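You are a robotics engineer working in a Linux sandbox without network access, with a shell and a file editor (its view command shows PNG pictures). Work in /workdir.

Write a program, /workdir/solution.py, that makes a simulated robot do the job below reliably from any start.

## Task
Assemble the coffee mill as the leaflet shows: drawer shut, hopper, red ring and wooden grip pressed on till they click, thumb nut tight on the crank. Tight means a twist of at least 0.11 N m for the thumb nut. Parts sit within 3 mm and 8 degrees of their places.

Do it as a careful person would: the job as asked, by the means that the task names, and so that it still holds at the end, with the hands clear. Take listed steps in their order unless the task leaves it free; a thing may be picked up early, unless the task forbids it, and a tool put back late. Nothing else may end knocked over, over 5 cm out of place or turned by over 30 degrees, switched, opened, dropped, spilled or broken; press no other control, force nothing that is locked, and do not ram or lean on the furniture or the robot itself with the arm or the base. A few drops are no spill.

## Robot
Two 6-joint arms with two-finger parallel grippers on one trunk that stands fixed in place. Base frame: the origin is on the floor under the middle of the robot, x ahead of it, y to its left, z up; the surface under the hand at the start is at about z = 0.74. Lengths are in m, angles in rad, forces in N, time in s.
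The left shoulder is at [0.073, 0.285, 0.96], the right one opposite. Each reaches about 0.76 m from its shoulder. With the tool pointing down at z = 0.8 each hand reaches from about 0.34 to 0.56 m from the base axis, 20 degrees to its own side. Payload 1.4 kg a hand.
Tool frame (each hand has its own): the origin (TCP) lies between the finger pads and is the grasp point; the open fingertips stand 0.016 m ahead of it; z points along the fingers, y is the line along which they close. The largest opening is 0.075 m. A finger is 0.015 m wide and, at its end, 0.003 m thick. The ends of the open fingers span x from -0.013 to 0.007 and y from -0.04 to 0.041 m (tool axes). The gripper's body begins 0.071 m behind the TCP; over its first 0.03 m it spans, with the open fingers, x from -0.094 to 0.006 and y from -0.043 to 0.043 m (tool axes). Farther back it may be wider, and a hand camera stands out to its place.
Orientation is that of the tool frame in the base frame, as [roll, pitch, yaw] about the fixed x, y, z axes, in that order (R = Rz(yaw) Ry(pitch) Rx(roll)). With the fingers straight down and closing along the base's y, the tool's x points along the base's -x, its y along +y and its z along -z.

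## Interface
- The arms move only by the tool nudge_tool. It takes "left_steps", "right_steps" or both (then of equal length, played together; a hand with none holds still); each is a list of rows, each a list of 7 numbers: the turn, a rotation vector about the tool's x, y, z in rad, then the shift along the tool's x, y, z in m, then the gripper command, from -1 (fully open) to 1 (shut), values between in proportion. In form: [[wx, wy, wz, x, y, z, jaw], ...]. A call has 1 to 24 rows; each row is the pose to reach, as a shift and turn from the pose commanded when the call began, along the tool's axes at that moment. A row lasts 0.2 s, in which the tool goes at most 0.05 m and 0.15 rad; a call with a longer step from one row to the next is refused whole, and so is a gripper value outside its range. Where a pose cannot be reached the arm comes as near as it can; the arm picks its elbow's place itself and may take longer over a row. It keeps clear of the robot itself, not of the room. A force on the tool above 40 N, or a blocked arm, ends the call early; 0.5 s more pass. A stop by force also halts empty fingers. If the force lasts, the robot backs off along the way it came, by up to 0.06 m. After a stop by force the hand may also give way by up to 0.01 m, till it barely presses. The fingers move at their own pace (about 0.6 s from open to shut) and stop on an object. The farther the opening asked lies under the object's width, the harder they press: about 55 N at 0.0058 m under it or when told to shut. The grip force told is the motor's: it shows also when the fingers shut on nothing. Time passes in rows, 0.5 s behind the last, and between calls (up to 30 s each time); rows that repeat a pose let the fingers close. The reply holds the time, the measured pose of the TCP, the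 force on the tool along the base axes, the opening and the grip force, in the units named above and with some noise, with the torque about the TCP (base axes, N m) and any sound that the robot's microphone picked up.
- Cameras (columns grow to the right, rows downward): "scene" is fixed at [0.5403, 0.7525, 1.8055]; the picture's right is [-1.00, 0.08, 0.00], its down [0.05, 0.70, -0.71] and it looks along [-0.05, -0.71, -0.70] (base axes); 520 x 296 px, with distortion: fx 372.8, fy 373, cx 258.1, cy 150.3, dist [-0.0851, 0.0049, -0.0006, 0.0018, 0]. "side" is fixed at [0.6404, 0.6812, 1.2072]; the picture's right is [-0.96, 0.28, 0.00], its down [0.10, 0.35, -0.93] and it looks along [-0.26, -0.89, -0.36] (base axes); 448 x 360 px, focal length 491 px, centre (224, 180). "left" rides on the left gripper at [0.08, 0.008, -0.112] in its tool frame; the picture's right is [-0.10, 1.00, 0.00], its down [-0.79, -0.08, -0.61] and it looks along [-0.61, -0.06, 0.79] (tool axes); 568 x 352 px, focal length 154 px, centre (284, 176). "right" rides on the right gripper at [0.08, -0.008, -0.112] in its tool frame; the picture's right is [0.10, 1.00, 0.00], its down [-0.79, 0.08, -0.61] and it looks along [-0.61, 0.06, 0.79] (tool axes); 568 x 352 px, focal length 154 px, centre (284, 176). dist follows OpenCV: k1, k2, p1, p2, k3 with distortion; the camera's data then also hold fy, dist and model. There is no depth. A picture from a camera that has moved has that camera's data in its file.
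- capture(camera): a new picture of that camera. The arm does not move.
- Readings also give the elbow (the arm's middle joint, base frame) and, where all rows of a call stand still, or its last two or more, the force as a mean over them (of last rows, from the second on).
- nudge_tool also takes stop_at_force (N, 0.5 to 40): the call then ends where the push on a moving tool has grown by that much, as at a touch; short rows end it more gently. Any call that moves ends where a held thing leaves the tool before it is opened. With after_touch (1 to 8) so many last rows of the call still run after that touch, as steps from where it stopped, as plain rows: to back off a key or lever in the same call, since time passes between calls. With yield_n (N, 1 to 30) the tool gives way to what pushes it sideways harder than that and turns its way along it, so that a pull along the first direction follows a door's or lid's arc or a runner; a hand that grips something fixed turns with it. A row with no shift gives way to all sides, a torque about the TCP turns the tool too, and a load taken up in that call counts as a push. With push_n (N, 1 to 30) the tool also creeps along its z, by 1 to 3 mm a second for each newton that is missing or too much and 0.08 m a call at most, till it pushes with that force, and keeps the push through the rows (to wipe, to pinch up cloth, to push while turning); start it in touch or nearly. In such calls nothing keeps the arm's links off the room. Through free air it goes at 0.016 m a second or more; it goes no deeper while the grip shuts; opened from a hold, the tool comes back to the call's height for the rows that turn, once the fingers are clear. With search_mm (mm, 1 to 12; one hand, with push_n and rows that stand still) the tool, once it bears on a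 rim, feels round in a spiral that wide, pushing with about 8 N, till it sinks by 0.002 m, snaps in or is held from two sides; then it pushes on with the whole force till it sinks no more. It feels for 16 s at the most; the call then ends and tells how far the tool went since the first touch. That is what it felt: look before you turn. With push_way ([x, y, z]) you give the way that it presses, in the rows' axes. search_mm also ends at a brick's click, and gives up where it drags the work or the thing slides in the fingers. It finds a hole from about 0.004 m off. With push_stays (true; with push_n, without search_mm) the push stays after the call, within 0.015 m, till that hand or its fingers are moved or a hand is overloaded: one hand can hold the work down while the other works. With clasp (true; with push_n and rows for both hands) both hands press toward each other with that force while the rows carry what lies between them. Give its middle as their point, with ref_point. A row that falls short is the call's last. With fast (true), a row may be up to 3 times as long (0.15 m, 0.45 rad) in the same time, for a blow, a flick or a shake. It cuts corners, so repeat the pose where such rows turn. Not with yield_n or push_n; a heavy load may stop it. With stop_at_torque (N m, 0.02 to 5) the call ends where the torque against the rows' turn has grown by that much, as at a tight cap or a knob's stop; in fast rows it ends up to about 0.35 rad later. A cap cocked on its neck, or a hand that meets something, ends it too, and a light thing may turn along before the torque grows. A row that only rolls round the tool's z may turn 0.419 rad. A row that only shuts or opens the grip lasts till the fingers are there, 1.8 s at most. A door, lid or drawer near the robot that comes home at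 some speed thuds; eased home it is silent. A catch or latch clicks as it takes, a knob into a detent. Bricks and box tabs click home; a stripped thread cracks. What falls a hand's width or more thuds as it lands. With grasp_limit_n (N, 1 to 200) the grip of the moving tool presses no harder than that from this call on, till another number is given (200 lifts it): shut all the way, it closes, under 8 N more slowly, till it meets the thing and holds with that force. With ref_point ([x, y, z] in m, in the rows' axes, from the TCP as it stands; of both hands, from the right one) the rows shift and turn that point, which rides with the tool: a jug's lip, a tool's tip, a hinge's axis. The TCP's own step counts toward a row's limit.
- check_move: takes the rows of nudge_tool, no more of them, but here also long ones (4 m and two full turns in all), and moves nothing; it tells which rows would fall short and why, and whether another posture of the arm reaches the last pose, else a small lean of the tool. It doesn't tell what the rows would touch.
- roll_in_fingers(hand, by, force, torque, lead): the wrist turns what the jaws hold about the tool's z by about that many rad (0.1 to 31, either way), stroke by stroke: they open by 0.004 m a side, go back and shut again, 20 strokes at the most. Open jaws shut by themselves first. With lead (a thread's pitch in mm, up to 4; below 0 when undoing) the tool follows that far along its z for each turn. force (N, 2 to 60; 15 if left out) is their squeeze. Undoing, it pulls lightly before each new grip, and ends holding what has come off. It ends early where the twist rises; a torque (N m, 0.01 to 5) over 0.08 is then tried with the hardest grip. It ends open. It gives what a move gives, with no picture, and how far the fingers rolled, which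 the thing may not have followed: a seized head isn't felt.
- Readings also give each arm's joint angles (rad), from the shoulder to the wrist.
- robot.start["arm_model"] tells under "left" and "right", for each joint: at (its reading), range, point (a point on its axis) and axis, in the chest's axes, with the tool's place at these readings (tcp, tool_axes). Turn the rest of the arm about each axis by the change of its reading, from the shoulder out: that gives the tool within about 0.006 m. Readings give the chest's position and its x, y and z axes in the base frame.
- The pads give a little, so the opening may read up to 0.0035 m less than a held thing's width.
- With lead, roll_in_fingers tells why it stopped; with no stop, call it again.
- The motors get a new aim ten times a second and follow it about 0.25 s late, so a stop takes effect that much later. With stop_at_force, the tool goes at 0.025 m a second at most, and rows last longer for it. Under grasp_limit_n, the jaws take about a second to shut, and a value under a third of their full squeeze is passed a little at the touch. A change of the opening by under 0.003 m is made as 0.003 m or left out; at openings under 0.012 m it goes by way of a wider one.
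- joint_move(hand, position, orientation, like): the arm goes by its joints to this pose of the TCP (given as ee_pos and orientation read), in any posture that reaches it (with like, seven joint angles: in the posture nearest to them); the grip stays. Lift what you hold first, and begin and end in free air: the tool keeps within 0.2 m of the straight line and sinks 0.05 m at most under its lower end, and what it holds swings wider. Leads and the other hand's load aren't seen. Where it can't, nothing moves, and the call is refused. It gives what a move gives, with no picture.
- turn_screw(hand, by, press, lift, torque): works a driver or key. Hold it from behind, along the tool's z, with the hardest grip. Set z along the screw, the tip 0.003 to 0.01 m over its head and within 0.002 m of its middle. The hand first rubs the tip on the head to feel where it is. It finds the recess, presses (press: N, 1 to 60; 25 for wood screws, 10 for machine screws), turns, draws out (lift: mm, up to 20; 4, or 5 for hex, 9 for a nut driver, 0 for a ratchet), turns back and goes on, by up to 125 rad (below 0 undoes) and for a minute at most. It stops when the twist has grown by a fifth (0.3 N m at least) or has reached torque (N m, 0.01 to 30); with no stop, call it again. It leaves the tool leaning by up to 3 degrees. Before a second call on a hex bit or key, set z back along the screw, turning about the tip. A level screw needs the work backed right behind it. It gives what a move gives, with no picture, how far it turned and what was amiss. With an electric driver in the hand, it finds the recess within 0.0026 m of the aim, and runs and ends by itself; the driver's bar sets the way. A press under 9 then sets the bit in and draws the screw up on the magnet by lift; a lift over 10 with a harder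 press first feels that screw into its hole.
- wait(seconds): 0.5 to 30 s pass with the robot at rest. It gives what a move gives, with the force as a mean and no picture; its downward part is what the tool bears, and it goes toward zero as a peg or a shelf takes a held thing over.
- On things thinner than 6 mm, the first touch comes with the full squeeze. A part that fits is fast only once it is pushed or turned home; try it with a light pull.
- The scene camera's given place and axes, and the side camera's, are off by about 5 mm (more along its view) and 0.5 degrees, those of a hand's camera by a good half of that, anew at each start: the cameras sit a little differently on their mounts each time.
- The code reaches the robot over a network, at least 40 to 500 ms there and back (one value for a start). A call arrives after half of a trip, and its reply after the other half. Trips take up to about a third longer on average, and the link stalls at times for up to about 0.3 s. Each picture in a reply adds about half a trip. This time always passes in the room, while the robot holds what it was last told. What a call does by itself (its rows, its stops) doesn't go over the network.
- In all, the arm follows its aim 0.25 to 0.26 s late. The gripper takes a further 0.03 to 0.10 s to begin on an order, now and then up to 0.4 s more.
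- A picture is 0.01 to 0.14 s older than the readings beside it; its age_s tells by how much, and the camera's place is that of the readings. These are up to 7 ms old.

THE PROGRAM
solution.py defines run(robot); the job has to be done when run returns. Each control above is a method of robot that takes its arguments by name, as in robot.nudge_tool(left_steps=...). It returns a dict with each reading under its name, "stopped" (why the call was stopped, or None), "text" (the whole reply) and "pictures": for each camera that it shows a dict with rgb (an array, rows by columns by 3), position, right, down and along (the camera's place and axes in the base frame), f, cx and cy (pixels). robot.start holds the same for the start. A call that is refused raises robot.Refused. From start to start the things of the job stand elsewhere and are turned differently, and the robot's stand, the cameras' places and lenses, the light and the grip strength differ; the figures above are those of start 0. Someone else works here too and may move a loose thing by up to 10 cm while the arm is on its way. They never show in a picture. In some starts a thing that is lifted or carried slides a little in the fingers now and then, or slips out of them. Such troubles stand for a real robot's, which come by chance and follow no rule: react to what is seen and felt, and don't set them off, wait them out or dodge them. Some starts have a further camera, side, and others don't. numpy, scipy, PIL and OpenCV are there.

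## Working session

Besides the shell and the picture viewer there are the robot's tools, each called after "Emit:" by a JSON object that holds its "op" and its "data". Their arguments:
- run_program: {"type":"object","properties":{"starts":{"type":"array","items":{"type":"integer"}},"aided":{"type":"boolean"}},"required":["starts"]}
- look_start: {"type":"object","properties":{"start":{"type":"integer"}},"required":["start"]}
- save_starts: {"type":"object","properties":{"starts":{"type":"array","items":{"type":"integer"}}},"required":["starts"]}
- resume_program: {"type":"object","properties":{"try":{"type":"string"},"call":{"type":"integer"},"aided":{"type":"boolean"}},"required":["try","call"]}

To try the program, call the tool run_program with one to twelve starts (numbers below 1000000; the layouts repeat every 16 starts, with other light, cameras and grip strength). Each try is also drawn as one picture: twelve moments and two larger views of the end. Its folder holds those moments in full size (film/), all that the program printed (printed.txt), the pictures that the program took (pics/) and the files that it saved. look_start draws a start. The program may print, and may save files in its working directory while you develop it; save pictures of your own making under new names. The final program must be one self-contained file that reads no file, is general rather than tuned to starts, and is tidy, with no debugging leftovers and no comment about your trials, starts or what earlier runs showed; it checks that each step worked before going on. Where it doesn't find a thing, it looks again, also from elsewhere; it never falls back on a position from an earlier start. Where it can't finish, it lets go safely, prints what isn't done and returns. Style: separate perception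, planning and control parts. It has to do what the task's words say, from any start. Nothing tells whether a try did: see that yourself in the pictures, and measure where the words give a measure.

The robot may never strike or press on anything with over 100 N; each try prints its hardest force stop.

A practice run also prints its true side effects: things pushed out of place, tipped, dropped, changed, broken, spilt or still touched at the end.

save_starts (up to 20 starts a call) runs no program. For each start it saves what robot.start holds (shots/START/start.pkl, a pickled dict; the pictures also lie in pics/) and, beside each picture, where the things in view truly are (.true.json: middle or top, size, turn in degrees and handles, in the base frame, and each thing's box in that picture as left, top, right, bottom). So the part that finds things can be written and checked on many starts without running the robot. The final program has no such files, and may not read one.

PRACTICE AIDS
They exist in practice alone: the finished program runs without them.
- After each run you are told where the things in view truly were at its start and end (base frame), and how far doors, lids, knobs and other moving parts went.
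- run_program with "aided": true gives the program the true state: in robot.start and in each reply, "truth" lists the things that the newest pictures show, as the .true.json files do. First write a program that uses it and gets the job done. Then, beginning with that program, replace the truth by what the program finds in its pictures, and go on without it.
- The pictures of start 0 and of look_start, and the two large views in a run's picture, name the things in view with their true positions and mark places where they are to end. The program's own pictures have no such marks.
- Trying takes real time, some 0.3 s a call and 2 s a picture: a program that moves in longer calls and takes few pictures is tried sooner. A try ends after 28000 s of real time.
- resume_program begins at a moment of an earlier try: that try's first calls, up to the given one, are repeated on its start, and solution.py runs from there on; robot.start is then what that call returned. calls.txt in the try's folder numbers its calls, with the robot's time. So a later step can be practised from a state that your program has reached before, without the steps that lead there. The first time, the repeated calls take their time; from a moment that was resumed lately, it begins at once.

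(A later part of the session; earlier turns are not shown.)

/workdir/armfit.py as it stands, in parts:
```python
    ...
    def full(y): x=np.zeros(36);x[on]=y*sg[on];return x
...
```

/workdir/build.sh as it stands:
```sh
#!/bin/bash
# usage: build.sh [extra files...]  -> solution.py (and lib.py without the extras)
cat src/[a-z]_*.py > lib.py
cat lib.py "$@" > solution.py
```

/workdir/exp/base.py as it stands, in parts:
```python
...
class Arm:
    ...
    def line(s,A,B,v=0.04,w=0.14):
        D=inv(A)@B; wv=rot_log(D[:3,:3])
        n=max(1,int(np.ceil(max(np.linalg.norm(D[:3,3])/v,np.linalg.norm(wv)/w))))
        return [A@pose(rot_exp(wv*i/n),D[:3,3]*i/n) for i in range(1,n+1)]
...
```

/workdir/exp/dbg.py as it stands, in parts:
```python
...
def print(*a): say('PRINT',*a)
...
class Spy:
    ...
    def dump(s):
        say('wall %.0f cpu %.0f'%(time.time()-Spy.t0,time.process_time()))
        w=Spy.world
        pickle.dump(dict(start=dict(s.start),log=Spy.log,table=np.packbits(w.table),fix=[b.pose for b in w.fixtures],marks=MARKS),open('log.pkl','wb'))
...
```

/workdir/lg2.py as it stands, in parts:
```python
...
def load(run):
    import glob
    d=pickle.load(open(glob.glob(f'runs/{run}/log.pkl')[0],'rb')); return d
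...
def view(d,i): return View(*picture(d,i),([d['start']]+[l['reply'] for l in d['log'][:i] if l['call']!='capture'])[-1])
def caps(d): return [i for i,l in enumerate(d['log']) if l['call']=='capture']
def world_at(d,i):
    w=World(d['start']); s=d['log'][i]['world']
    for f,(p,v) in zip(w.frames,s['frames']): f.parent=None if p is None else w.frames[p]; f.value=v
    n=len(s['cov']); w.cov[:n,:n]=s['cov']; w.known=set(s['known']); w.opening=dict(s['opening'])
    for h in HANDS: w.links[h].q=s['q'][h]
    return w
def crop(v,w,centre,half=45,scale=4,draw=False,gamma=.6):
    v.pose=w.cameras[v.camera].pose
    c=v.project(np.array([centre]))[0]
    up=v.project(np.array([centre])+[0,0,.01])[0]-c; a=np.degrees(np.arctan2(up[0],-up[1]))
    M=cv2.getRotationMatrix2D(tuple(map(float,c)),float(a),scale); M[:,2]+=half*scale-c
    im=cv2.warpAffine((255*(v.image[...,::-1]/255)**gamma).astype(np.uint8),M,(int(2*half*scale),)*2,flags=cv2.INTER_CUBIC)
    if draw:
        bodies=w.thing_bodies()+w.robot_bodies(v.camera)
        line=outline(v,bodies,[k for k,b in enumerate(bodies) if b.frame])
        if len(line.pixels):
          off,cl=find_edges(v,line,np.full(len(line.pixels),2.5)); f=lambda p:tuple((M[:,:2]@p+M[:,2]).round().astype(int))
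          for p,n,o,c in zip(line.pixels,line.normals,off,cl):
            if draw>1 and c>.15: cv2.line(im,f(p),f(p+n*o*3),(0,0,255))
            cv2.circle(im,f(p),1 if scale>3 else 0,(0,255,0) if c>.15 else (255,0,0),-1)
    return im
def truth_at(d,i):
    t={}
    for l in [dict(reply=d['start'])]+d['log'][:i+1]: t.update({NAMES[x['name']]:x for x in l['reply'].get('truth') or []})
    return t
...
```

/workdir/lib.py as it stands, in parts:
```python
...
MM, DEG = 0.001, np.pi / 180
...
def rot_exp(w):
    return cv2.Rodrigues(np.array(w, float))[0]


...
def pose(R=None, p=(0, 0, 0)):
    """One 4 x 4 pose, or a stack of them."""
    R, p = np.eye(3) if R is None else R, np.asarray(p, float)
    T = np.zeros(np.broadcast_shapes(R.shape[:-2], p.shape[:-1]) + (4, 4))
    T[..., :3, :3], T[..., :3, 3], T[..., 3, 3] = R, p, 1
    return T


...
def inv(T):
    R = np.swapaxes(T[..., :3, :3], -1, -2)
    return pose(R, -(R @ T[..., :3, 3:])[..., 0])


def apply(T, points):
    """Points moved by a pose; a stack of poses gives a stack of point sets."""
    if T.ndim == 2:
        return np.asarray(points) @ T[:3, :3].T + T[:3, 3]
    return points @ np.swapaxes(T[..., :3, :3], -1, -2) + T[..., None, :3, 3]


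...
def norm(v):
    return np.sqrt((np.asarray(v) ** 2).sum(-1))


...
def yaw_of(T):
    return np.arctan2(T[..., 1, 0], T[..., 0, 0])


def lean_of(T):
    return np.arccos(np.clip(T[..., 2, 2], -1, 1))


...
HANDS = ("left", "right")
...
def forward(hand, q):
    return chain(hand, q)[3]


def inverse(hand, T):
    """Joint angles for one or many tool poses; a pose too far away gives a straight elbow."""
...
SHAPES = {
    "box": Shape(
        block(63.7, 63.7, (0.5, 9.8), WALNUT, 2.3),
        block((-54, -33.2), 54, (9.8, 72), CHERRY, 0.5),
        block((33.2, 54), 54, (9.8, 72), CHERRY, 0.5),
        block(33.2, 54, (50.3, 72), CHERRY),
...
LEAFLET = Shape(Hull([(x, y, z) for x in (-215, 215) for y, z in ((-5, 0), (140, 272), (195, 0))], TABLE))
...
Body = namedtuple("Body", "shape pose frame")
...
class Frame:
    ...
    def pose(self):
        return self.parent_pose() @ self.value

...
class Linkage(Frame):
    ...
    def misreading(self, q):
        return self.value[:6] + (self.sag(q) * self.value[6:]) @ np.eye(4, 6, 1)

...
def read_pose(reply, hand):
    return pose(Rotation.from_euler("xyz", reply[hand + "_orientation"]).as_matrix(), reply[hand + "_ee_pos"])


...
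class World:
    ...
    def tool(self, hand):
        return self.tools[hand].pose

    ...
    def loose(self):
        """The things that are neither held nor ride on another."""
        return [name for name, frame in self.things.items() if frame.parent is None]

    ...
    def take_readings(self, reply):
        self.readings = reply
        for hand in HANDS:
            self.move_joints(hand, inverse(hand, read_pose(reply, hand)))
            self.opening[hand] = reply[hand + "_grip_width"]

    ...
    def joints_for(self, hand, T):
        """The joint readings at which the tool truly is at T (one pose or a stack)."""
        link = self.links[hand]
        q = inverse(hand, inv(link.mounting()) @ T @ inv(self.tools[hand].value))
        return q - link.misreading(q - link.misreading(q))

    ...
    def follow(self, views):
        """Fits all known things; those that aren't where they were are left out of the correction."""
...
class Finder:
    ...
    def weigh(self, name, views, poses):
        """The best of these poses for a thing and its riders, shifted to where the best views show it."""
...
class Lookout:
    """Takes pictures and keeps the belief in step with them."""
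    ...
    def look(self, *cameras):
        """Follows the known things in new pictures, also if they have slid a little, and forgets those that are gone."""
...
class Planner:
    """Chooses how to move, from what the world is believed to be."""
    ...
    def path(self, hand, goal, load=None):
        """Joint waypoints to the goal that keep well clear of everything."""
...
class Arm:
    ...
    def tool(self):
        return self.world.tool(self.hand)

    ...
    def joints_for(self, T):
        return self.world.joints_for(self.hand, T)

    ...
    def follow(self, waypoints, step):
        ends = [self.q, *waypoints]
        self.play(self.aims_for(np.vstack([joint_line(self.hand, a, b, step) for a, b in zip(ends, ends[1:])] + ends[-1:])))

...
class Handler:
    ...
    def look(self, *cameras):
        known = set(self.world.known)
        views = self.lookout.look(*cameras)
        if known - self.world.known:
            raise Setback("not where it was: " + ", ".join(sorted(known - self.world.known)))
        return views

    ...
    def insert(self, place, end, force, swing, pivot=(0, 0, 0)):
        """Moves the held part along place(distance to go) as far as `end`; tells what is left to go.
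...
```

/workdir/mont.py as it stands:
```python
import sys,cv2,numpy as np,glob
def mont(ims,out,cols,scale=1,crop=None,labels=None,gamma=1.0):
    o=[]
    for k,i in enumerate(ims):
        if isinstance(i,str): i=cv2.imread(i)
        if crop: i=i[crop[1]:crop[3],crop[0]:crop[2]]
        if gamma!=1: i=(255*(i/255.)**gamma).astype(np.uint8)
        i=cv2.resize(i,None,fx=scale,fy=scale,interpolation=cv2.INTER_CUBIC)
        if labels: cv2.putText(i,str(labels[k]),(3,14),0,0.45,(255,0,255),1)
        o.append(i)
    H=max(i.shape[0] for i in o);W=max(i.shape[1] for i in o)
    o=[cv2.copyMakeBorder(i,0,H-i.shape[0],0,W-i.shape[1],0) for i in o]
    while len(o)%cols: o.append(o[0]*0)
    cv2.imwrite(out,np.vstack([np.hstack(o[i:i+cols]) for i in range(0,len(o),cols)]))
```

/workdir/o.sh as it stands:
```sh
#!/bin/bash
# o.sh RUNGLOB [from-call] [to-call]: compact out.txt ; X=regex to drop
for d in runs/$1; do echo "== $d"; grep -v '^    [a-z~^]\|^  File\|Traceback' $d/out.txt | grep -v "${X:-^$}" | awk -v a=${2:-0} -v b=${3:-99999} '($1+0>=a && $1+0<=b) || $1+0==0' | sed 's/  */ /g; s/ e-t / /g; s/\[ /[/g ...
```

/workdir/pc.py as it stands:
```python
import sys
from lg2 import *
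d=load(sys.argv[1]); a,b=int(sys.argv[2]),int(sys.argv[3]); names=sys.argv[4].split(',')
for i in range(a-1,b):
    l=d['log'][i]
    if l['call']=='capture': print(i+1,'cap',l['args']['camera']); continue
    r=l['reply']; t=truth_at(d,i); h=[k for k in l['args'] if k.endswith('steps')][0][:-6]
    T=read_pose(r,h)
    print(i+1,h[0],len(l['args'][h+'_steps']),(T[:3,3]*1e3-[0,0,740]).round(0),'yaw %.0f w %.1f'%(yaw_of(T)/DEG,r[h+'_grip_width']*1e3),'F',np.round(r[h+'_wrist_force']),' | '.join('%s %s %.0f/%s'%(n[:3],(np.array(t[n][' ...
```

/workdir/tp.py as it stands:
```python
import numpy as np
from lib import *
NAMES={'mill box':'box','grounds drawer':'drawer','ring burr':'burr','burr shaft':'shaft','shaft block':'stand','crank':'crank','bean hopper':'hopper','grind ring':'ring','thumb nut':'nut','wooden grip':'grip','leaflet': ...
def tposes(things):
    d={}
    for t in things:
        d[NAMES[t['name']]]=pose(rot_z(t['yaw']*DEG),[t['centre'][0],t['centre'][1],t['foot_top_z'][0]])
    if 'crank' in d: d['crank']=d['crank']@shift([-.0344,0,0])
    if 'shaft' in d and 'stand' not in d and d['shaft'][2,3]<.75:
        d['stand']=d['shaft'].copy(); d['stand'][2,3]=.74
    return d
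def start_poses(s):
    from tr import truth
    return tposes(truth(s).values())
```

```bash
cd /workdir && cat >> lg2.py <<'E'
def full_world(d,i):
    w=world_at(d,i); w.table=np.unpackbits(d['table'])[:w.table.size].reshape(w.table.shape)>0
    w.fixtures=[Body(LEAFLET,T,None) for T in d['fix']]; w.readings=view(d,i).readings
    return w
def groups(d,first=28):
    g=[]
    for i in caps(d):
        if i<first: continue
        if g and g[-1][-1]==i-1 and np.array_equal(d['log'][i]['world']['cov'],d['log'][i-1]['world']['cov']) and d['log'][i]['world']['known']==d['log'][i-1]['world']['known']: g[-1].append(i)
        else: g.append([i])
    return g
def err(w,t,name):
    T=w.pose(name); c=apply(T,SHAPES[name].corners); c=(c.min(0)+c.max(0))/2 if lean_of(T)>.5 else apply(T,SHAPES[name].middle)
    return (c-t[name]['centre'])*1e3
E
cat > t8.py <<'E'
import sys
from lg2 import *
rows=[]
for run in sys.argv[1:]:
    d=load(run)
    for g in groups(d):
        if len(g)>2: continue
        w=full_world(d,g[0]); t=truth_at(d,g[-1]); vs=[view(d,i) for i in g]
        L=Lookout(None,w); L.shoot=lambda *a:vs; L.is_gone=lambda *a:False
        L.look()
        off=np.median([err(w,t,n) for n in w.known if n in t],axis=0)
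        for n in w.loose():
            if n in w.known and n in L.matches:
                e=norm(err(w,t,n)-off)
                if L.matches[n]<.7 or e>6:
                    f=L.finder.weigh(n,vs,w.pose(n)[None]); dist=min(norm(v.pose[:3,3]-w.pose(n)[:3,3]) for v in vs)
                    rows.append((run[-7:],g[0]+1,n,L.matches[n],f.score,norm(f.pose[:3,3]-w.pose(n)[:3,3])*1e3,e,dist,t[n]['tilt']))
pickle.dump(rows,open('/tmp/t8_%s.pkl'%sys.argv[1],'wb'))
E
./build.sh exp/dbg.py; (python t8.py 020_start0 020_start2 020_start7 & python t8.py 020_start10 020_start3 020_start4; wait); python - <<'E'
import pickle
r=pickle.load(open('/tmp/t8_020_start0.pkl','rb'))+pickle.load(open('/tmp/t8_020_start10.pkl','rb'))
f='%s %d %s m %.2f sc %.2f sh %.0f err %.0f d %.2f %d'
print('MOVED'); [print(f%x) for x in r if x[6]>6 and x[8]<20]
s=[x for x in r if x[6]<=6 and x[8]<20]; print('STILL',len(s)); [print(f%x) for x in s if x[3]<.4 or not x[4]>.25 or x[5]>8]
E
```

```text
MOVED
_start7 78 drawer m 0.23 sc 0.52 sh 29 err 26 d 0.22 0
_start7 114 drawer m 0.17 sc 0.65 sh 79 err 77 d 0.22 0
_start7 665 stand m 1.00 sc 0.58 sh 7 err 31 d 0.42 0
_start7 665 grip m 1.00 sc 0.92 sh 0 err 30 d 0.57 0
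_start3 218 hopper m 0.07 sc 0.34 sh 54 err 66 d 0.24 0
STILL 35
_start0 71 hopper m 0.60 sc 0.62 sh 9 err 0 d 0.50 0
_start0 111 crank m 0.56 sc 0.09 sh 103 err 1 d 0.52 0
_start2 126 burr m 0.62 sc 0.23 sh 2 err 0 d 0.19 0
_start2 150 hopper m 0.53 sc 0.61 sh 9 err 2 d 0.52 0
_start2 163 hopper m 0.56 sc 0.60 sh 10 err 2 d 0.52 0
_start2 279 box m 0.44 sc 0.25 sh 28 err 1 d 0.45 0
_start7 87 burr m 0.54 sc nan sh 0 err 0 d 0.15 0
_start7 317 crank m 0.54 sc 0.00 sh 107 err 1 d 0.35 0
_start7 329 crank m 0.54 sc 0.00 sh 103 err 1 d 0.35 0
_start7 408 box m 0.56 sc nan sh 0 err 0 d 0.30 0
_start7 430 box m 0.53 sc nan sh 0 err 0 d 0.31 0
_start7 438 box m 0.65 sc nan sh 0 err 0 d 0.30 0
_start7 665 box m 0.08 sc 0.46 sh 41 err 1 d 0.26 0
start10 110 grip m 0.25 sc -0.50 sh 20 err 2 d 0.52 0
_start3 350 box m 0.63 sc 0.72 sh 11 err 1 d 0.22 0
_start4 61 burr m 0.28 sc 0.00 sh 36 err 1 d 0.13 0
_start4 70 burr m 0.63 sc 0.00 sh 21 err 1 d 0.18 0
```

```bash
cd /workdir && X='aligned' W=130 ./o.sh 020_start4 0 200 | grep -i "burr" | head -12;  X='aligned' W=130 ./o.sh 020_start0 0 400 | grep -i "burr\|shaft" | head -20; python - <<'E'
from lg2 import *
ims=[];lab=[]
for run,cs in (('020_start4',(61,70)),('020_start2',(126,)),('020_start7',(87,))):
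    d=load(run)
    for c in cs:
        i=c-1; w=world_at(d,i); v=view(d,i); t=truth_at(d,i)
        for dr in (0,1): ims.append(crop(v,w,np.array(t['burr']['centre']),40,3.2,dr,gamma=1)); lab.append('%s %d'%(run[-1],c))
mont(ims,'v/a.png',4,labels=lab)
E
```

```text
 61 look left burr 0.28
 61 !! the drawer: not where it was: burr
 67 find burr lean 0 0.54 4 burr [-1.4 6.3 0.2] yaw 69 tilt 0/0 foot 0
 70 !! the drawer: not where it was: burr
 76 find burr lean 0 0.54 4 burr [151.8 -546.8 0.2] yaw 64 tilt 0/0 foot 0
119 !! the burr: the burr is out of reach
122 !! the burr: the burr is out of reach
123 !! the burr: the burr is out of reach
124 !! the burr: the burr is out of reach
125 !! the burr: the burr is out of reach
126 !! the burr: the burr is out of reach
127 !! the burr: the burr is out of reach
164 PICK burr left cost 0.9 tilt 45 width 38 from [667.5 37.8] goal [540. 90. 740.] yaw 30
176 !! the burr: the fingers didn't get the burr
180 PICK burr left cost 0.8 tilt 45 width 38 from [667.3 38.1] goal [510. 90. 740.] yaw 30
191 !! the burr: the fingers didn't get the burr
194 PICK burr left cost 0.8 tilt 45 width 38 from [668.9 41.2] goal [510. 60. 740.] yaw 30
205 !! the burr: the fingers didn't get the burr
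208 PICK burr left cost 0.8 tilt 45 width 38 from [671.4 45.3] goal [510. 60. 740.] yaw 30
219 !! the burr: the fingers didn't get the burr
222 PICK burr left cost 0.9 tilt 45 width 38 from [674.8 49.7] goal [480. 120. 740.] yaw 30
233 !! the burr: the fingers didn't get the burr
236 PICK burr left cost 0.9 tilt 45 width 38 from [677.5 53.1] goal [510. 60. 740.] yaw 30
247 !! the burr: the fingers didn't get the burr
250 PICK burr left cost 1.0 tilt 48 width 38 from [680.9 55.9] goal [540. 180. 740.] yaw 30
266 lifted w 41.6 burr [-1. 7.2 0.5] yaw 4 tilt 2/1 foot 29
276 PICK burr left cost 0.0 tilt 12 width 38 from [541.1 181.1] goal [300.6 2.9 824.6] yaw -16
292 lifted w 37.0 burr [-2.1 7.8 0.4] yaw 1 tilt 2/0 foot 41
316 inserted left 0.9 burr [-2.1 8.5 0.7] yaw 1 tilt 0/0 foot 85
321 SEATED burr [-2.2 8.7 0.5] yaw 1 tilt 0/0 foot 84 match 0.61 [-0.4 -0.1 84.1]
321 PICK shaft right cost 2.2 tilt 42 width 8 from [691.3 -113.3] goal [301.3 2.6 798.2] yaw 74
334 !! the shaft: the fingers didn't get the shaft
```

View /workdir/v/a.png

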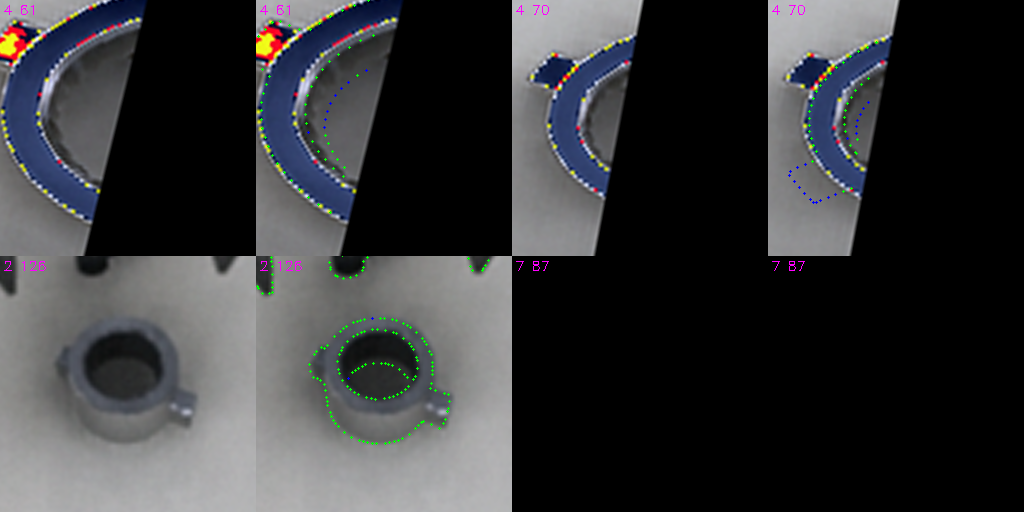

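```bash
cd /workdir && sed -i 's|(255\*(v.image\[...,::-1\]/255)\*\*gamma)|(255*np.clip(v.image[...,::-1]/255,0,1)**gamma)|' lg2.py && python pc.py 020_start0 322 337 shaft,stand; python - <<'E'
from lg2 import *
d=load('020_start0')
cs=[i for i in caps(d) if 320<i<345]; print(cs)
ims=[];lab=[]
for i in cs[:2]:
    w=full_world(d,i); v=view(d,i); t=truth_at(d,i); m=w.follow([v]); print({k:round(x,2) for k,x in m.items()}, err(w,t,'shaft'),err(w,t,'stand'),err(w,t,'box'))
    print('grip pt in tool',apply(inv(w.tool('right'))@w.pose('shaft'),[[0,0,.064],[0,0,.084]])*1e3, lean_of(w.pose('shaft'))/DEG)
    ims.append(crop(v,w,np.array(t['shaft']['centre']),85,3,1,gamma=.8)); lab.append(str(i+1))
for i in (332,333):
    w.take_readings(d['log'][i]['reply']); print(apply(inv(w.tool('right'))@w.pose('shaft'),[[0,0,.064],[0,0,.084]])*1e3)
mont(ims,'v/a.png',4,labels=lab)
E
```

```text
322 l 15 [361. 330. 273.] yaw -175 w 58.1 F [2. 0. 1.] sha [ 693. -119.   67.] -164/0 | sta [ 693. -119.   11.] -164/0
323 r 2 [ 168. -157.  236.] yaw 169 w 32.3 F [-1.  1.  0.] sha [ 693. -119.   67.] -164/0 | sta [ 693. -119.   11.] -164/0
324 r 14 [396. -60. 240.] yaw -179 w 32.3 F [-4. -2. -1.] sha [ 693. -119.   67.] -164/0 | sta [ 693. -119.   11.] -164/0
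325 r 13 [ 688. -118.  132.] yaw -165 w 32.3 F [-5. -1. -0.] sha [ 693. -119.   67.] -164/0 | sta [ 693. -119.   11.] -164/0
326 cap right
327 r 15 [ 685. -121.  124.] yaw -164 w 32.3 F [-2. -1. -0.] sha [ 693. -119.   67.] -164/0 | sta [ 693. -119.   11.] -164/0
328 r 4 [ 674. -123.   64.] yaw -164 w 32.3 F [-4. -2.  1.] sha [ 693. -119.   67.] -164/0 | sta [ 693. -119.   11.] -164/0
329 cap right
330 r 15 [ 673. -120.   59.] yaw -165 w 32.3 F [ 1. -0. -2.] sha [ 693. -119.   67.] -164/0 | sta [ 693. -119.   11.] -164/0
331 r 15 [ 675. -120.   61.] yaw -165 w 32.3 F [ 1. -1.  0.] sha [ 693. -119.   67.] -164/0 | sta [ 693. -119.   11.] -164/0
332 r 15 [ 674. -119.   60.] yaw -165 w 32.3 F [-2. -0. -1.] sha [ 693. -119.   67.] -164/0 | sta [ 693. -119.   11.] -164/0
333 r 15 [ 673. -119.   60.] yaw -165 w 32.3 F [-0. -1. -0.] sha [ 693. -119.   67.] -164/0 | sta [ 693. -119.   11.] -164/0
334 r 2 [ 673. -119.   61.] yaw -165 w 0.0 F [ 0. -0.  0.] sha [ 694. -118.   67.] -163/0 | sta [ 694. -119.   11.] -165/0
335 r 2 [ 673. -119.   61.] yaw -165 w 20.1 F [-1.  0. -1.] sha [ 694. -118.   67.] -163/0 | sta [ 694. -119.   11.] -165/0
336 r 14 [ 656. -126.  124.] yaw -165 w 20.1 F [-6. -1. -2.] sha [ 694. -119.   67.] -164/0 | sta [ 693. -119.   11.] -165/0
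337 l 2 [358. 331. 272.] yaw -175 w 74.9 F [ 0. -0. -0.] sha [ 694. -119.   67.] -164/0 | sta [ 693. -119.   11.] -165/0
[325, 328, 340, 343]
{'stand': np.float64(0.63), 'shaft': np.float64(0.91), 'right': np.float64(0.93)} [-1.07  5.82 -0.01] [-1.77  5.65  1.19] [-1.64  7.64  0.4 ]
grip pt in tool [[32.72  1.18 41.16]
 [18.69  1.24 26.92]] 0.10807762717701012
{'stand': np.float64(0.91), 'shaft': np.float64(0.97), 'right': np.float64(0.93)} [-3.76  5.12 -0.01] [-3.77  4.91  1.19] [-1.65  7.64  0.4 ]
grip pt in tool [[-24.35   5.2    0.38]
 [-37.11   5.1  -15.02]] 0.11613472316801808
[[-26.51   0.8   -1.78]
 [-39.27   0.78 -17.18]]
[[-26.41   1.01  -1.73]
 [-39.17   0.98 -17.14]]
```

View /workdir/v/a.png

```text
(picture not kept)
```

```bash
cd /workdir && python - <<'E'
from lg2 import *
for run,cs in (('020_start0',(175,190,325,333)),('020_start7',(59,71,95,212))):
    d=load(run)
    for c in cs:
        l=d['log'][c-1]
        if l['call']=='capture': continue
        h=[k for k in l['args'] if k.endswith('steps')][0][:-6]; print(run,c,h,l['reply'][h+'_joint angles'])
E
cat dry.py; cat t7.py
```

```text
020_start0 175 left [0.414, 1.339, 0.0, 0.7, 0.361, 1.58, 0.054]
020_start0 190 left [0.405, 1.344, 0.0, 0.695, 0.358, 1.566, 0.038]
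020_start0 325 right [0.295, 1.087, 0.0, 0.794, 0.428, 1.628, 0.024]
020_start0 333 right [0.3, 1.161, 0.0, 0.888, 0.342, 1.63, 0.028]
020_start7 59 right [0.241, 1.272, 0.0, 0.705, 0.29, 1.449, -0.176]
020_start7 71 right [0.239, 1.285, 0.0, 0.688, 0.304, 1.449, -0.176]
020_start7 95 right [0.284, 1.278, 0.0, 0.754, 0.197, 1.686, 0.028]
020_start7 212 right [0.405, 1.173, 0.0, 0.752, 0.387, 1.548, -0.079]
import sys,pickle,numpy as np
import solution as S
from tp import start_poses
class Fake:
    Refused=RuntimeError
    def __init__(s,n):
        s.start=pickle.load(open(f'shots/{n%16}/start.pkl','rb')); s.state={k:v for k,v in s.start.items() if k!='pictures'}; s.state.update(text='',stopped=None)
        s.cmd={h:S.read_pose(s.start,h) for h in S.HANDS}; s.width=.02
    def nudge_tool(s,**k):
        for h in S.HANDS:
            if h+'_steps' in k:
                r=k[h+'_steps'][-1]; T=s.cmd[h]=s.cmd[h]@S.pose(S.rot_exp(r[:3]),r[3:6])
                s.state.update({h+'_ee_pos':T[:3,3],h+'_orientation':S.Rotation.from_matrix(T[:3,:3]).as_euler('xyz'),h+'_grip_width':.0375*(1-r[6]) if r[6]<1 else s.width})
        return dict(s.state)
n=int(sys.argv[1]); fake=Fake(n)
def stock(s,*a):
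    w=s.world
    for nm,T in start_poses(n%16).items():
        if nm in S.SHAPES: w.put(nm,T,S.spread(1,1,1,1))
    w.put('shaft',w.pose('shaft'),S.spread(1,1,1,1),w.things['stand'])
    import os
    f=f'v/world{n%16+16}.pkl'
    if os.path.exists(f):
        d=pickle.load(open(f,'rb')); w.table=d['table']; w.fixtures=[S.Body(S.LEAFLET,T,None) for T in d['fix']]
S.Lookout.take_stock=stock; S.Lookout.shoot=lambda *a:[]; S.Lookout.look=lambda *a:[]; S.STIFFNESS*=1e4; S.FRICTION_LAG*=1e-3
S.hook(S.Handler,'pick',before=lambda s,nm,p:setattr(fake,'width',p.grasp.width))
S.hook(S.Assembly,'shut_drawer',before=lambda s:setattr(fake,'width',0))
S.Wrench.twist=lambda s:1
def fc(s):
    T=s.world.pose('crank'); d=(s.backstop-T)[:2,3]; a=np.arctan2(d[1],d[0])+.2
    s.world.put('crank',S.pose(S.rot_z(S.yaw_of(s.world.pose('box'))),T[:3,3]),np.ones(6),s.world.things['box']); return a
S.Wrench.find_crank=fc
S._out.append(open(f'v/dry{n}.txt','w')); S.Spy.dump=lambda s:S.say('cpu',S.time.process_time())
S.run(fake)
import sys,time
from lg2 import *
PER={'stand':90,'hopper':180,'burr':180,'ring':1,'nut':1,'grip':1}
def survey(d,log=print,n=27):
    w=World(d['start']); L=Lookout(None,w); truth={}
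    views=[]; last=d['start']
    for i,l in enumerate(d['log'][:n]):
        truth.update(tposes(l['reply'].get('truth') or []))
        if l['call']=='capture': views.append(View(*picture(d,i),last))
        else: last=l['reply']
    views+=[View(c,p,d['start']) for c,p in d['start']['pictures'].items()]
    views.sort(key=lambda v:v.camera!='scene'); w.take_readings(last)
    out=[]; search=L.finder.search
    def spy(n,vs,sp):
        f=search(n,vs,sp); out.append('%s%.2f'%(n[:2],f.score)); return f
    L.finder.search=spy
    def err(n,T): return '%s %.0f/%.0f'%(n[:2],norm(T[:2,3]-truth[n][:2,3])*1e3,wrap(yaw_of(T)-yaw_of(truth[n]),PER.get(n,360)*DEG)/DEG)+('!LEAN' if lean_of(T)>.3 else '')
    t0=time.time(); L.take_stock(views)
    log(' '.join(out),'t %.0f'%(time.time()-t0),len(w.fixtures),'|',' '.join(err(n,w.pose(n)) for n in SHAPES if n in w.known and n!='shaft'),w.missing())
    return w,views
if __name__=='__main__':
    for s in sys.argv[1:]:
        print(s,end=' '); w,views=survey(load(f'019_start{s}'))
        w.readings={k:v for k,v in w.readings.items() if k!='pictures'}
        pickle.dump(dict(table=w.table,fix=[b.pose for b in w.fixtures],poses={n:w.pose(n) for n in w.known}),open(f'v/world{s}.pkl','wb'))
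```

```bash
cd /workdir && python - <<'E'
from lg2 import *
d=load('020_start0')
w=full_world(d,325); P=Planner(w); g=P.grasps['shaft']
for i in (325,328,340):
    w=full_world(d,i); print(i,'shaft',w.pose('shaft')[:3,3]*1e3,yaw_of(w.pose('shaft'))/DEG,lean_of(w.pose('shaft'))/DEG,'tool',w.tool('right')[:3,3]*1e3, w.links['right'].value*1e3)
    v=view(d,i); L=Lookout(None,w); L.shoot=lambda *a:[v]; L.look(); print('   after',w.pose('shaft')[:3,3]*1e3,lean_of(w.pose('shaft'))/DEG,'tool',w.tool('right')[:3,3]*1e3,L.matches)
    q=w.links['right'].q; print('   q',q,'joints_for',w.joints_for('right',w.tool('right')), 'misr',w.links['right'].misreading(q))
E
```

```text
325 shaft [ 691.33 -113.32  745.29] 13.594617375103768 0.10250022722440483 tool [ 685.92 -117.31  860.78] [ -5.51   1.34  -4.05  55.31 -27.36  20.78   9.89  15.99  47.84 197.14]
   after [ 690.46 -114.69  745.29] 0.10357373605128675 tool [ 686.01 -117.28  861.26] {'stand': np.float64(0.7984496124031008), 'shaft': np.float64(0.881159420289855), 'right': np.float64(0.9269662921348315)}
   q [0.29 1.09 0.79 0.43 1.63 0.03] joints_for [0.29 1.09 0.79 0.43 1.63 0.03] misr [-0.01  0.01  0.    0.06 -0.03  0.02]
328 shaft [ 690.46 -114.69  745.29] 14.02451775845534 0.10357373605128675 tool [ 671.78 -122.7   793.93] [ -5.52   1.54  -3.36  55.3  -27.39  20.79   9.56  14.25  49.79 196.69]
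   after [ 689.19 -113.76  745.29] 0.11613472316801808 tool [ 672.07 -123.54  794.07] {'stand': np.float64(0.9052631578947369), 'shaft': np.float64(0.9657320872274143), 'right': np.float64(0.9310344827586207)}
   q [0.29 1.16 0.89 0.35 1.62 0.01] joints_for [0.29 1.16 0.89 0.35 1.62 0.01] misr [-0.01  0.01  0.    0.06 -0.03  0.02]
340 shaft [ 689.19 -113.76  745.29] 13.631689695949461 0.11613472316801808 tool [ 670.35 -120.02  840.31] [ -5.49   1.6   -3.5   55.38 -27.5   20.92   9.47  14.33  50.44 196.59]
   after [ 690.91 -113.83  745.28] 0.11130759644717005 tool [ 669.84 -119.64  840.62] {'stand': np.float64(0.9901960784313726), 'shaft': np.float64(0.8370607028753994), 'right': np.float64(0.943502824858757)}
   q [0.3  1.1  0.81 0.48 1.63 0.03] joints_for [0.3  1.1  0.81 0.48 1.63 0.03] misr [-0.01  0.01  0.    0.06 -0.03  0.02]
```

```bash
cd /workdir && cat >> lg2.py <<'E'
def aims_at(d,upto):
    """commanded joints after call number upto"""
    m=max((m for m in d['marks'].values() if m['call']<=upto),key=lambda m:m['call'])
    T={h:forward(h,m['arms'][h][0]) for h in HANDS}; jaw={h:m['arms'][h][2] for h in HANDS}
    for l in d['log'][m['call']:upto]:
        for h in HANDS:
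            if h+'_steps' in l['args']:
                r=l['args'][h+'_steps'][-1]; T[h]=T[h]@pose(rot_exp(r[:3]),r[3:6]); jaw[h]=r[6]
                if l['reply']['stopped']: T[h]=read_pose(l['reply'],h)
    return {h:inverse(h,T[h]) for h in HANDS},jaw,{h:m['arms'][h][1] for h in HANDS}
E
python - <<'E'
from lg2 import *
np.set_printoptions(precision=0)
for run,h,cs in (('020_start0','right',(323,324,325,327,328,330,331,333,336)),('020_start0','left',(168,170,171,175,190,262)),('020_start7','right',(59,71,95,212))):
  d=load(run); print(run,h,'droop',aims_at(d,cs[0])[2][h]*1e3)
  for c in cs:
    if d['log'][c-1]['call']=='capture': continue
    a=aims_at(d,c)[0][h]; r=d['log'][c-1]['reply']; q=inverse(h,read_pose(r,h))
    print(c,'cmd',forward(h,a)[:3,3]*1e3,'read',forward(h,q)[:3,3]*1e3,'aim',a*1e3,'aim-q',(a-q)*1e3)
E
```

```text
020_start0 right droop [ -0.   4. -30.  -4.  -4.   1.]
323 cmd [ 179. -150. 1000.] read [ 168. -157.  976.] aim [1396. -497. 2203. 1317. 2388. 1506.] aim-q [-56.  21. -99.  16.   8. -76.]
324 cmd [ 411.  -50. 1005.] read [396. -60. 980.] aim [ 685.  224. 1551.  790. 1877.  547.] aim-q [  -4.   60. -168.   99.   -4.   -5.]
325 cmd [ 697. -112.  890.] read [ 688. -118.  872.] aim [ 299. 1231.  431.  656. 1625.   27.] aim-q [   4.  145. -363.  229.   -4.    1.]
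327 cmd [ 696. -114.  891.] read [ 685. -121.  864.] aim [ 295. 1208.  473.  638. 1618.   19.] aim-q [   7.  119. -337.  214.    9.    7.]
328 cmd [ 685. -113.  826.] read [ 674. -123.  803.] aim [ 304. 1236.  634.  522. 1632.   28.] aim-q [  11.   80. -252.  173.    9.   13.]
330 cmd [ 686. -113.  829.] read [ 673. -120.  799.] aim [ 305. 1217.  666.  496. 1634.   31.] aim-q [   7.   53. -221.  154.    7.    8.]
331 cmd [ 686. -112.  829.] read [ 675. -120.  801.] aim [ 306. 1217.  666.  496. 1636.   33.] aim-q [   7.   53. -213.  152.    6.    9.]
333 cmd [ 686. -111.  829.] read [ 673. -119.  800.] aim [ 308. 1217.  666.  496. 1636.   34.] aim-q [   7.   57. -223.  154.    8.    7.]
336 cmd [ 669. -119.  894.] read [ 656. -126.  864.] aim [ 303. 1174.  466.  793. 1633.   31.] aim-q [   7.  129. -363.  225.    5.    4.]
020_start0 left droop [ -3.  -2. -16.   5.   0.   5.]
170 cmd [666.  37. 762.] read [658.  38. 759.] aim [ 408. 1360.  647.  371. 1584.   62.] aim-q [ -3.  23. -48.   5.   4.   7.]
175 cmd [662.  37. 762.] read [657.  37. 757.] aim [ 410. 1355.  650.  384. 1578.   58.] aim-q [ -4.  20. -57.  28.  -1.   4.]
190 cmd [665.  40. 763.] read [660.  41. 757.] aim [ 401. 1360.  641.  385. 1565.   43.] aim-q [ -3.  14. -47.  23.  -1.   4.]
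262 cmd [679.  59. 762.] read [674.  59. 757.] aim [ 363. 1331.  736.  261. 1542.   21.] aim-q [ -3.  10. -34.  12.  -0.   4.]
020_start7 right droop [  0. -12.   2.   3.  -1.   0.]
59 cmd [ 716. -126.  811.] read [ 715. -126.  808.] aim [ 242. 1273.  696.  296. 1451. -175.] aim-q [  1.   1. -11.   7.   2.   2.]
71 cmd [ 714. -128.  804.] read [ 715. -128.  805.] aim [ 240. 1286.  691.  300. 1451. -176.] aim-q [ 1.  0.  5. -5.  1.  0.]
95 cmd [ 721. -125.  804.] read [ 719. -126.  800.] aim [ 286. 1278.  742.  199. 1688.   26.] aim-q [  2.   1. -14.   5.   2.  -2.]
212 cmd [669. -39. 843.] read [668. -39. 839.] aim [ 405. 1177.  730.  403. 1550.  -81.] aim-q [  0.   5. -24.  17.   2.  -2.]
```

```bash
cd /workdir && cat > /tmp/g.py <<'E'
import sys; sys.path.insert(0,'/workdir')
from lg2 import *
H=130; runs=sys.argv[1:]; im=np.full((H*len(runs),1400,3),255,np.uint8)
for k,run in enumerate(runs):
  d=load(run)
  for j,h in enumerate(HANDS):
    T=read_pose(d['start'],h); y0=H*k+90; x0=700*j; cv2.line(im,(x0,y0),(x0+690,y0),(200,200,200)); cv2.putText(im,run+h,(x0,y0-70),0,.4,(0,0,0))
    for i,l in enumerate(d['log'][:690]):
        if l['call']=='capture': continue
        if h+'_steps' in l['args']:
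            r=l['args'][h+'_steps'][-1]; T=T@pose(rot_exp(r[:3]),r[3:6]); im[y0+32:y0+36,x0+i]=0
            if l['reply']['stopped']: T=read_pose(l['reply'],h)
        if l['reply']['stopped']: im[y0-60:y0-40,x0+i]=(255,0,255)
        e=(T-read_pose(l['reply'],h))[:3,3]*1e3
        for c,v in zip(((0,0,255),(0,160,0),(255,0,0)),e): cv2.circle(im,(x0+i,int(y0-np.clip(v,-12,35)*2.4)),1,c,-1)
cv2.imwrite('v/a.png',im)
E
python /tmp/g.py 020_start0 020_start10 020_start7 020_start3
```

```text
(no output)
```

View /workdir/v/a.png

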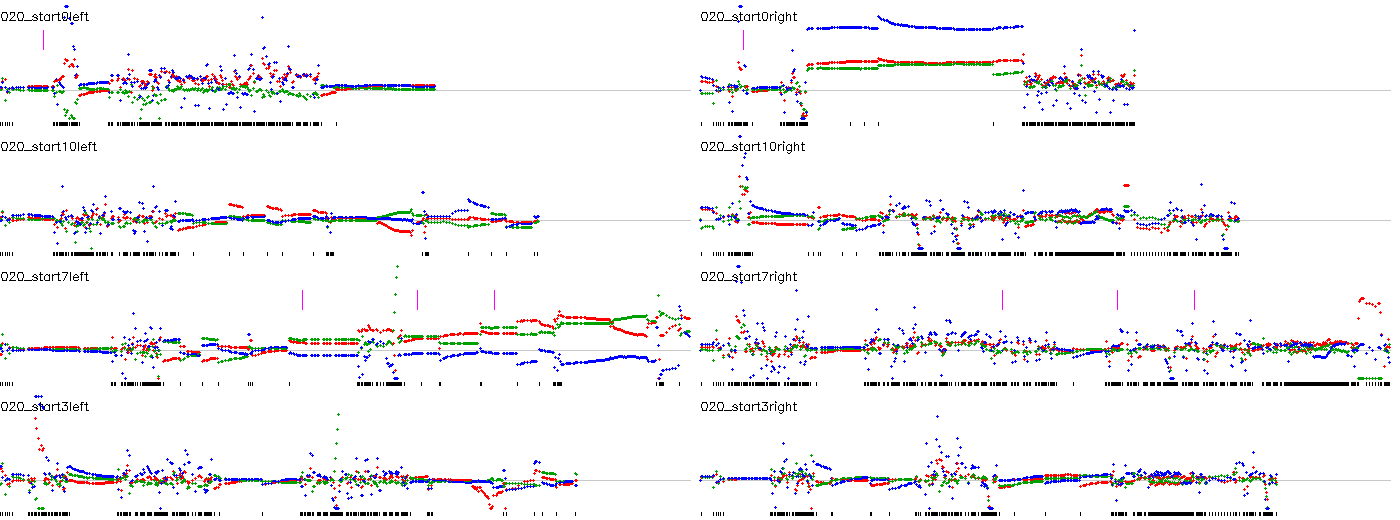

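```bash
cd /workdir && W=250 ./o.sh 020_start0 38 60 | head -12; W=250 ./o.sh 020_start0 95 112; python - <<'E'
from lg2 import *
np.set_printoptions(precision=0)
d=load('020_start0'); h='right'
for c in range(105,110):
    l=d['log'][c-1]
    if l['call']=='capture': continue
    a=aims_at(d,c)[0][h]; r=l['reply']; q=inverse(h,read_pose(r,h))
    print(c,list(l['args'])[0],len(list(l['args'].values())[0]),'t',r['time'],'aim',a*1e3,'aim-q',(a-q)*1e3,[x for x in r['text'].split('\n') if 'allow' in x])
print(d['log'][107]['reply']['text'])
E
```

```text
== runs/020_start0
 43 lifted w 53.1 box [-1.6 5.7 1.5] yaw 0 tilt 0/0 foot 33
 44 >> stopped in row 8 (right hand): the held thing left the tool; the commanded pose is now the measured one
 44 !! the box: the right arm stopped: stopped in row 8 (right hand): the held thing left the tool; the commanded pose is now the measured one
 52 find box lean 0 0.89 4 box [-2.3 6.2 0.1] yaw 0 tilt 0/0 foot 0
 52 PICK box left cost 0.3 tilt 12 width 55 from [406.7 -51.8] goal [300. 0. 740.] yaw 165
== runs/020_start0
 96 lifted w 10.9 drawer [-2.3 6. 0.3] yaw -1 tilt 13/14 foot 13
105 >> right hand out of reach, approached as far as the arm can: row 1 (row 1: the arm is stretched; short by 0.0 m and 0.07 rad)
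105 !! the drawer: the right arm stopped: out of reach
107 PICK drawer left cost 0.4 tilt 12 width 12 from [449.9 123.] goal [334.2 132.1 751.] yaw 165
111 !! the drawer: not where it was: crank
105 right_steps 2 t 229.3 aim [ 759. 1419.  360.  937. 1414. -273.] aim-q [ 2. 24. 34.  9. -4.  2.] ["right joints allow a turn about the tool's z of: [0.175, -1.745]"]
106 right_steps 1 t 230.2 aim [ 759. 1420.  401.  930. 1411. -272.] aim-q [  -2.  139. -307.  223.   -8.    1.] ["right joints allow a turn about the tool's z of: [2.269, -1.745]"]
107 right_steps 2 t 231.8 aim [ 759. 1420.  401.  930. 1411. -272.] aim-q [  -0.  145. -282.  244.   -6.    3.] ["right joints allow a turn about the tool's z of: [2.269, -1.745]"]
108 right_steps 22 t 237.2 aim [ -67.   55. 1610. 1203. 1621.   16.] aim-q [  59.   76. -180.  138.   67.   55.] ["right joints allow a turn about the tool's z of: [2.094, -2.094]"]
109 left_steps 2 t 238.4 aim [ -67.   55. 1610. 1203. 1621.   16.] aim-q [  61.   76. -182.  140.   67.   55.] ["left joints allow a turn about the tool's z of: [2.094, -2.094]"]
time: 237.2
left_ee_pos: [0.3594, 0.3309, 1.012]
left_orientation: [3.136, 0.309, -3.051]
left_wrist_force: [0.0, 0.1, 0.5]
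left_wrist_torque: [0.01, 0.03, -0.03]
left_grip_width: 0.0749
left_grip_force: 0.0
left_joint angles: [-0.101, -0.002, 0.0, 1.691, 1.143, 1.574, -0.009]
left_elbow: [0.079, 0.3022, 1.224]
right_ee_pos: [0.355, -0.3365, 0.9919]
right_orientation: [3.138, 0.307, 3.056]
right_wrist_force: [1.8, 0.5, -0.4]
right_wrist_torque: [-0.04, 0.0, 0.02]
right_grip_width: 0.0749
right_grip_force: 0.2
right_joint angles: [-0.126, -0.021, 0.0, 1.792, 1.063, 1.555, -0.038]
right_elbow: [0.0741, -0.302, 1.224]
right joints allow a turn about the tool's z of: [2.094, -2.094]
chest position: [-0.0, -0.0002, 0.9601]
chest axes: [[1.0, 0.0, 0.0], [0.0, 1.0, 0.0], [0.0, 0.0, 1.0]]
```

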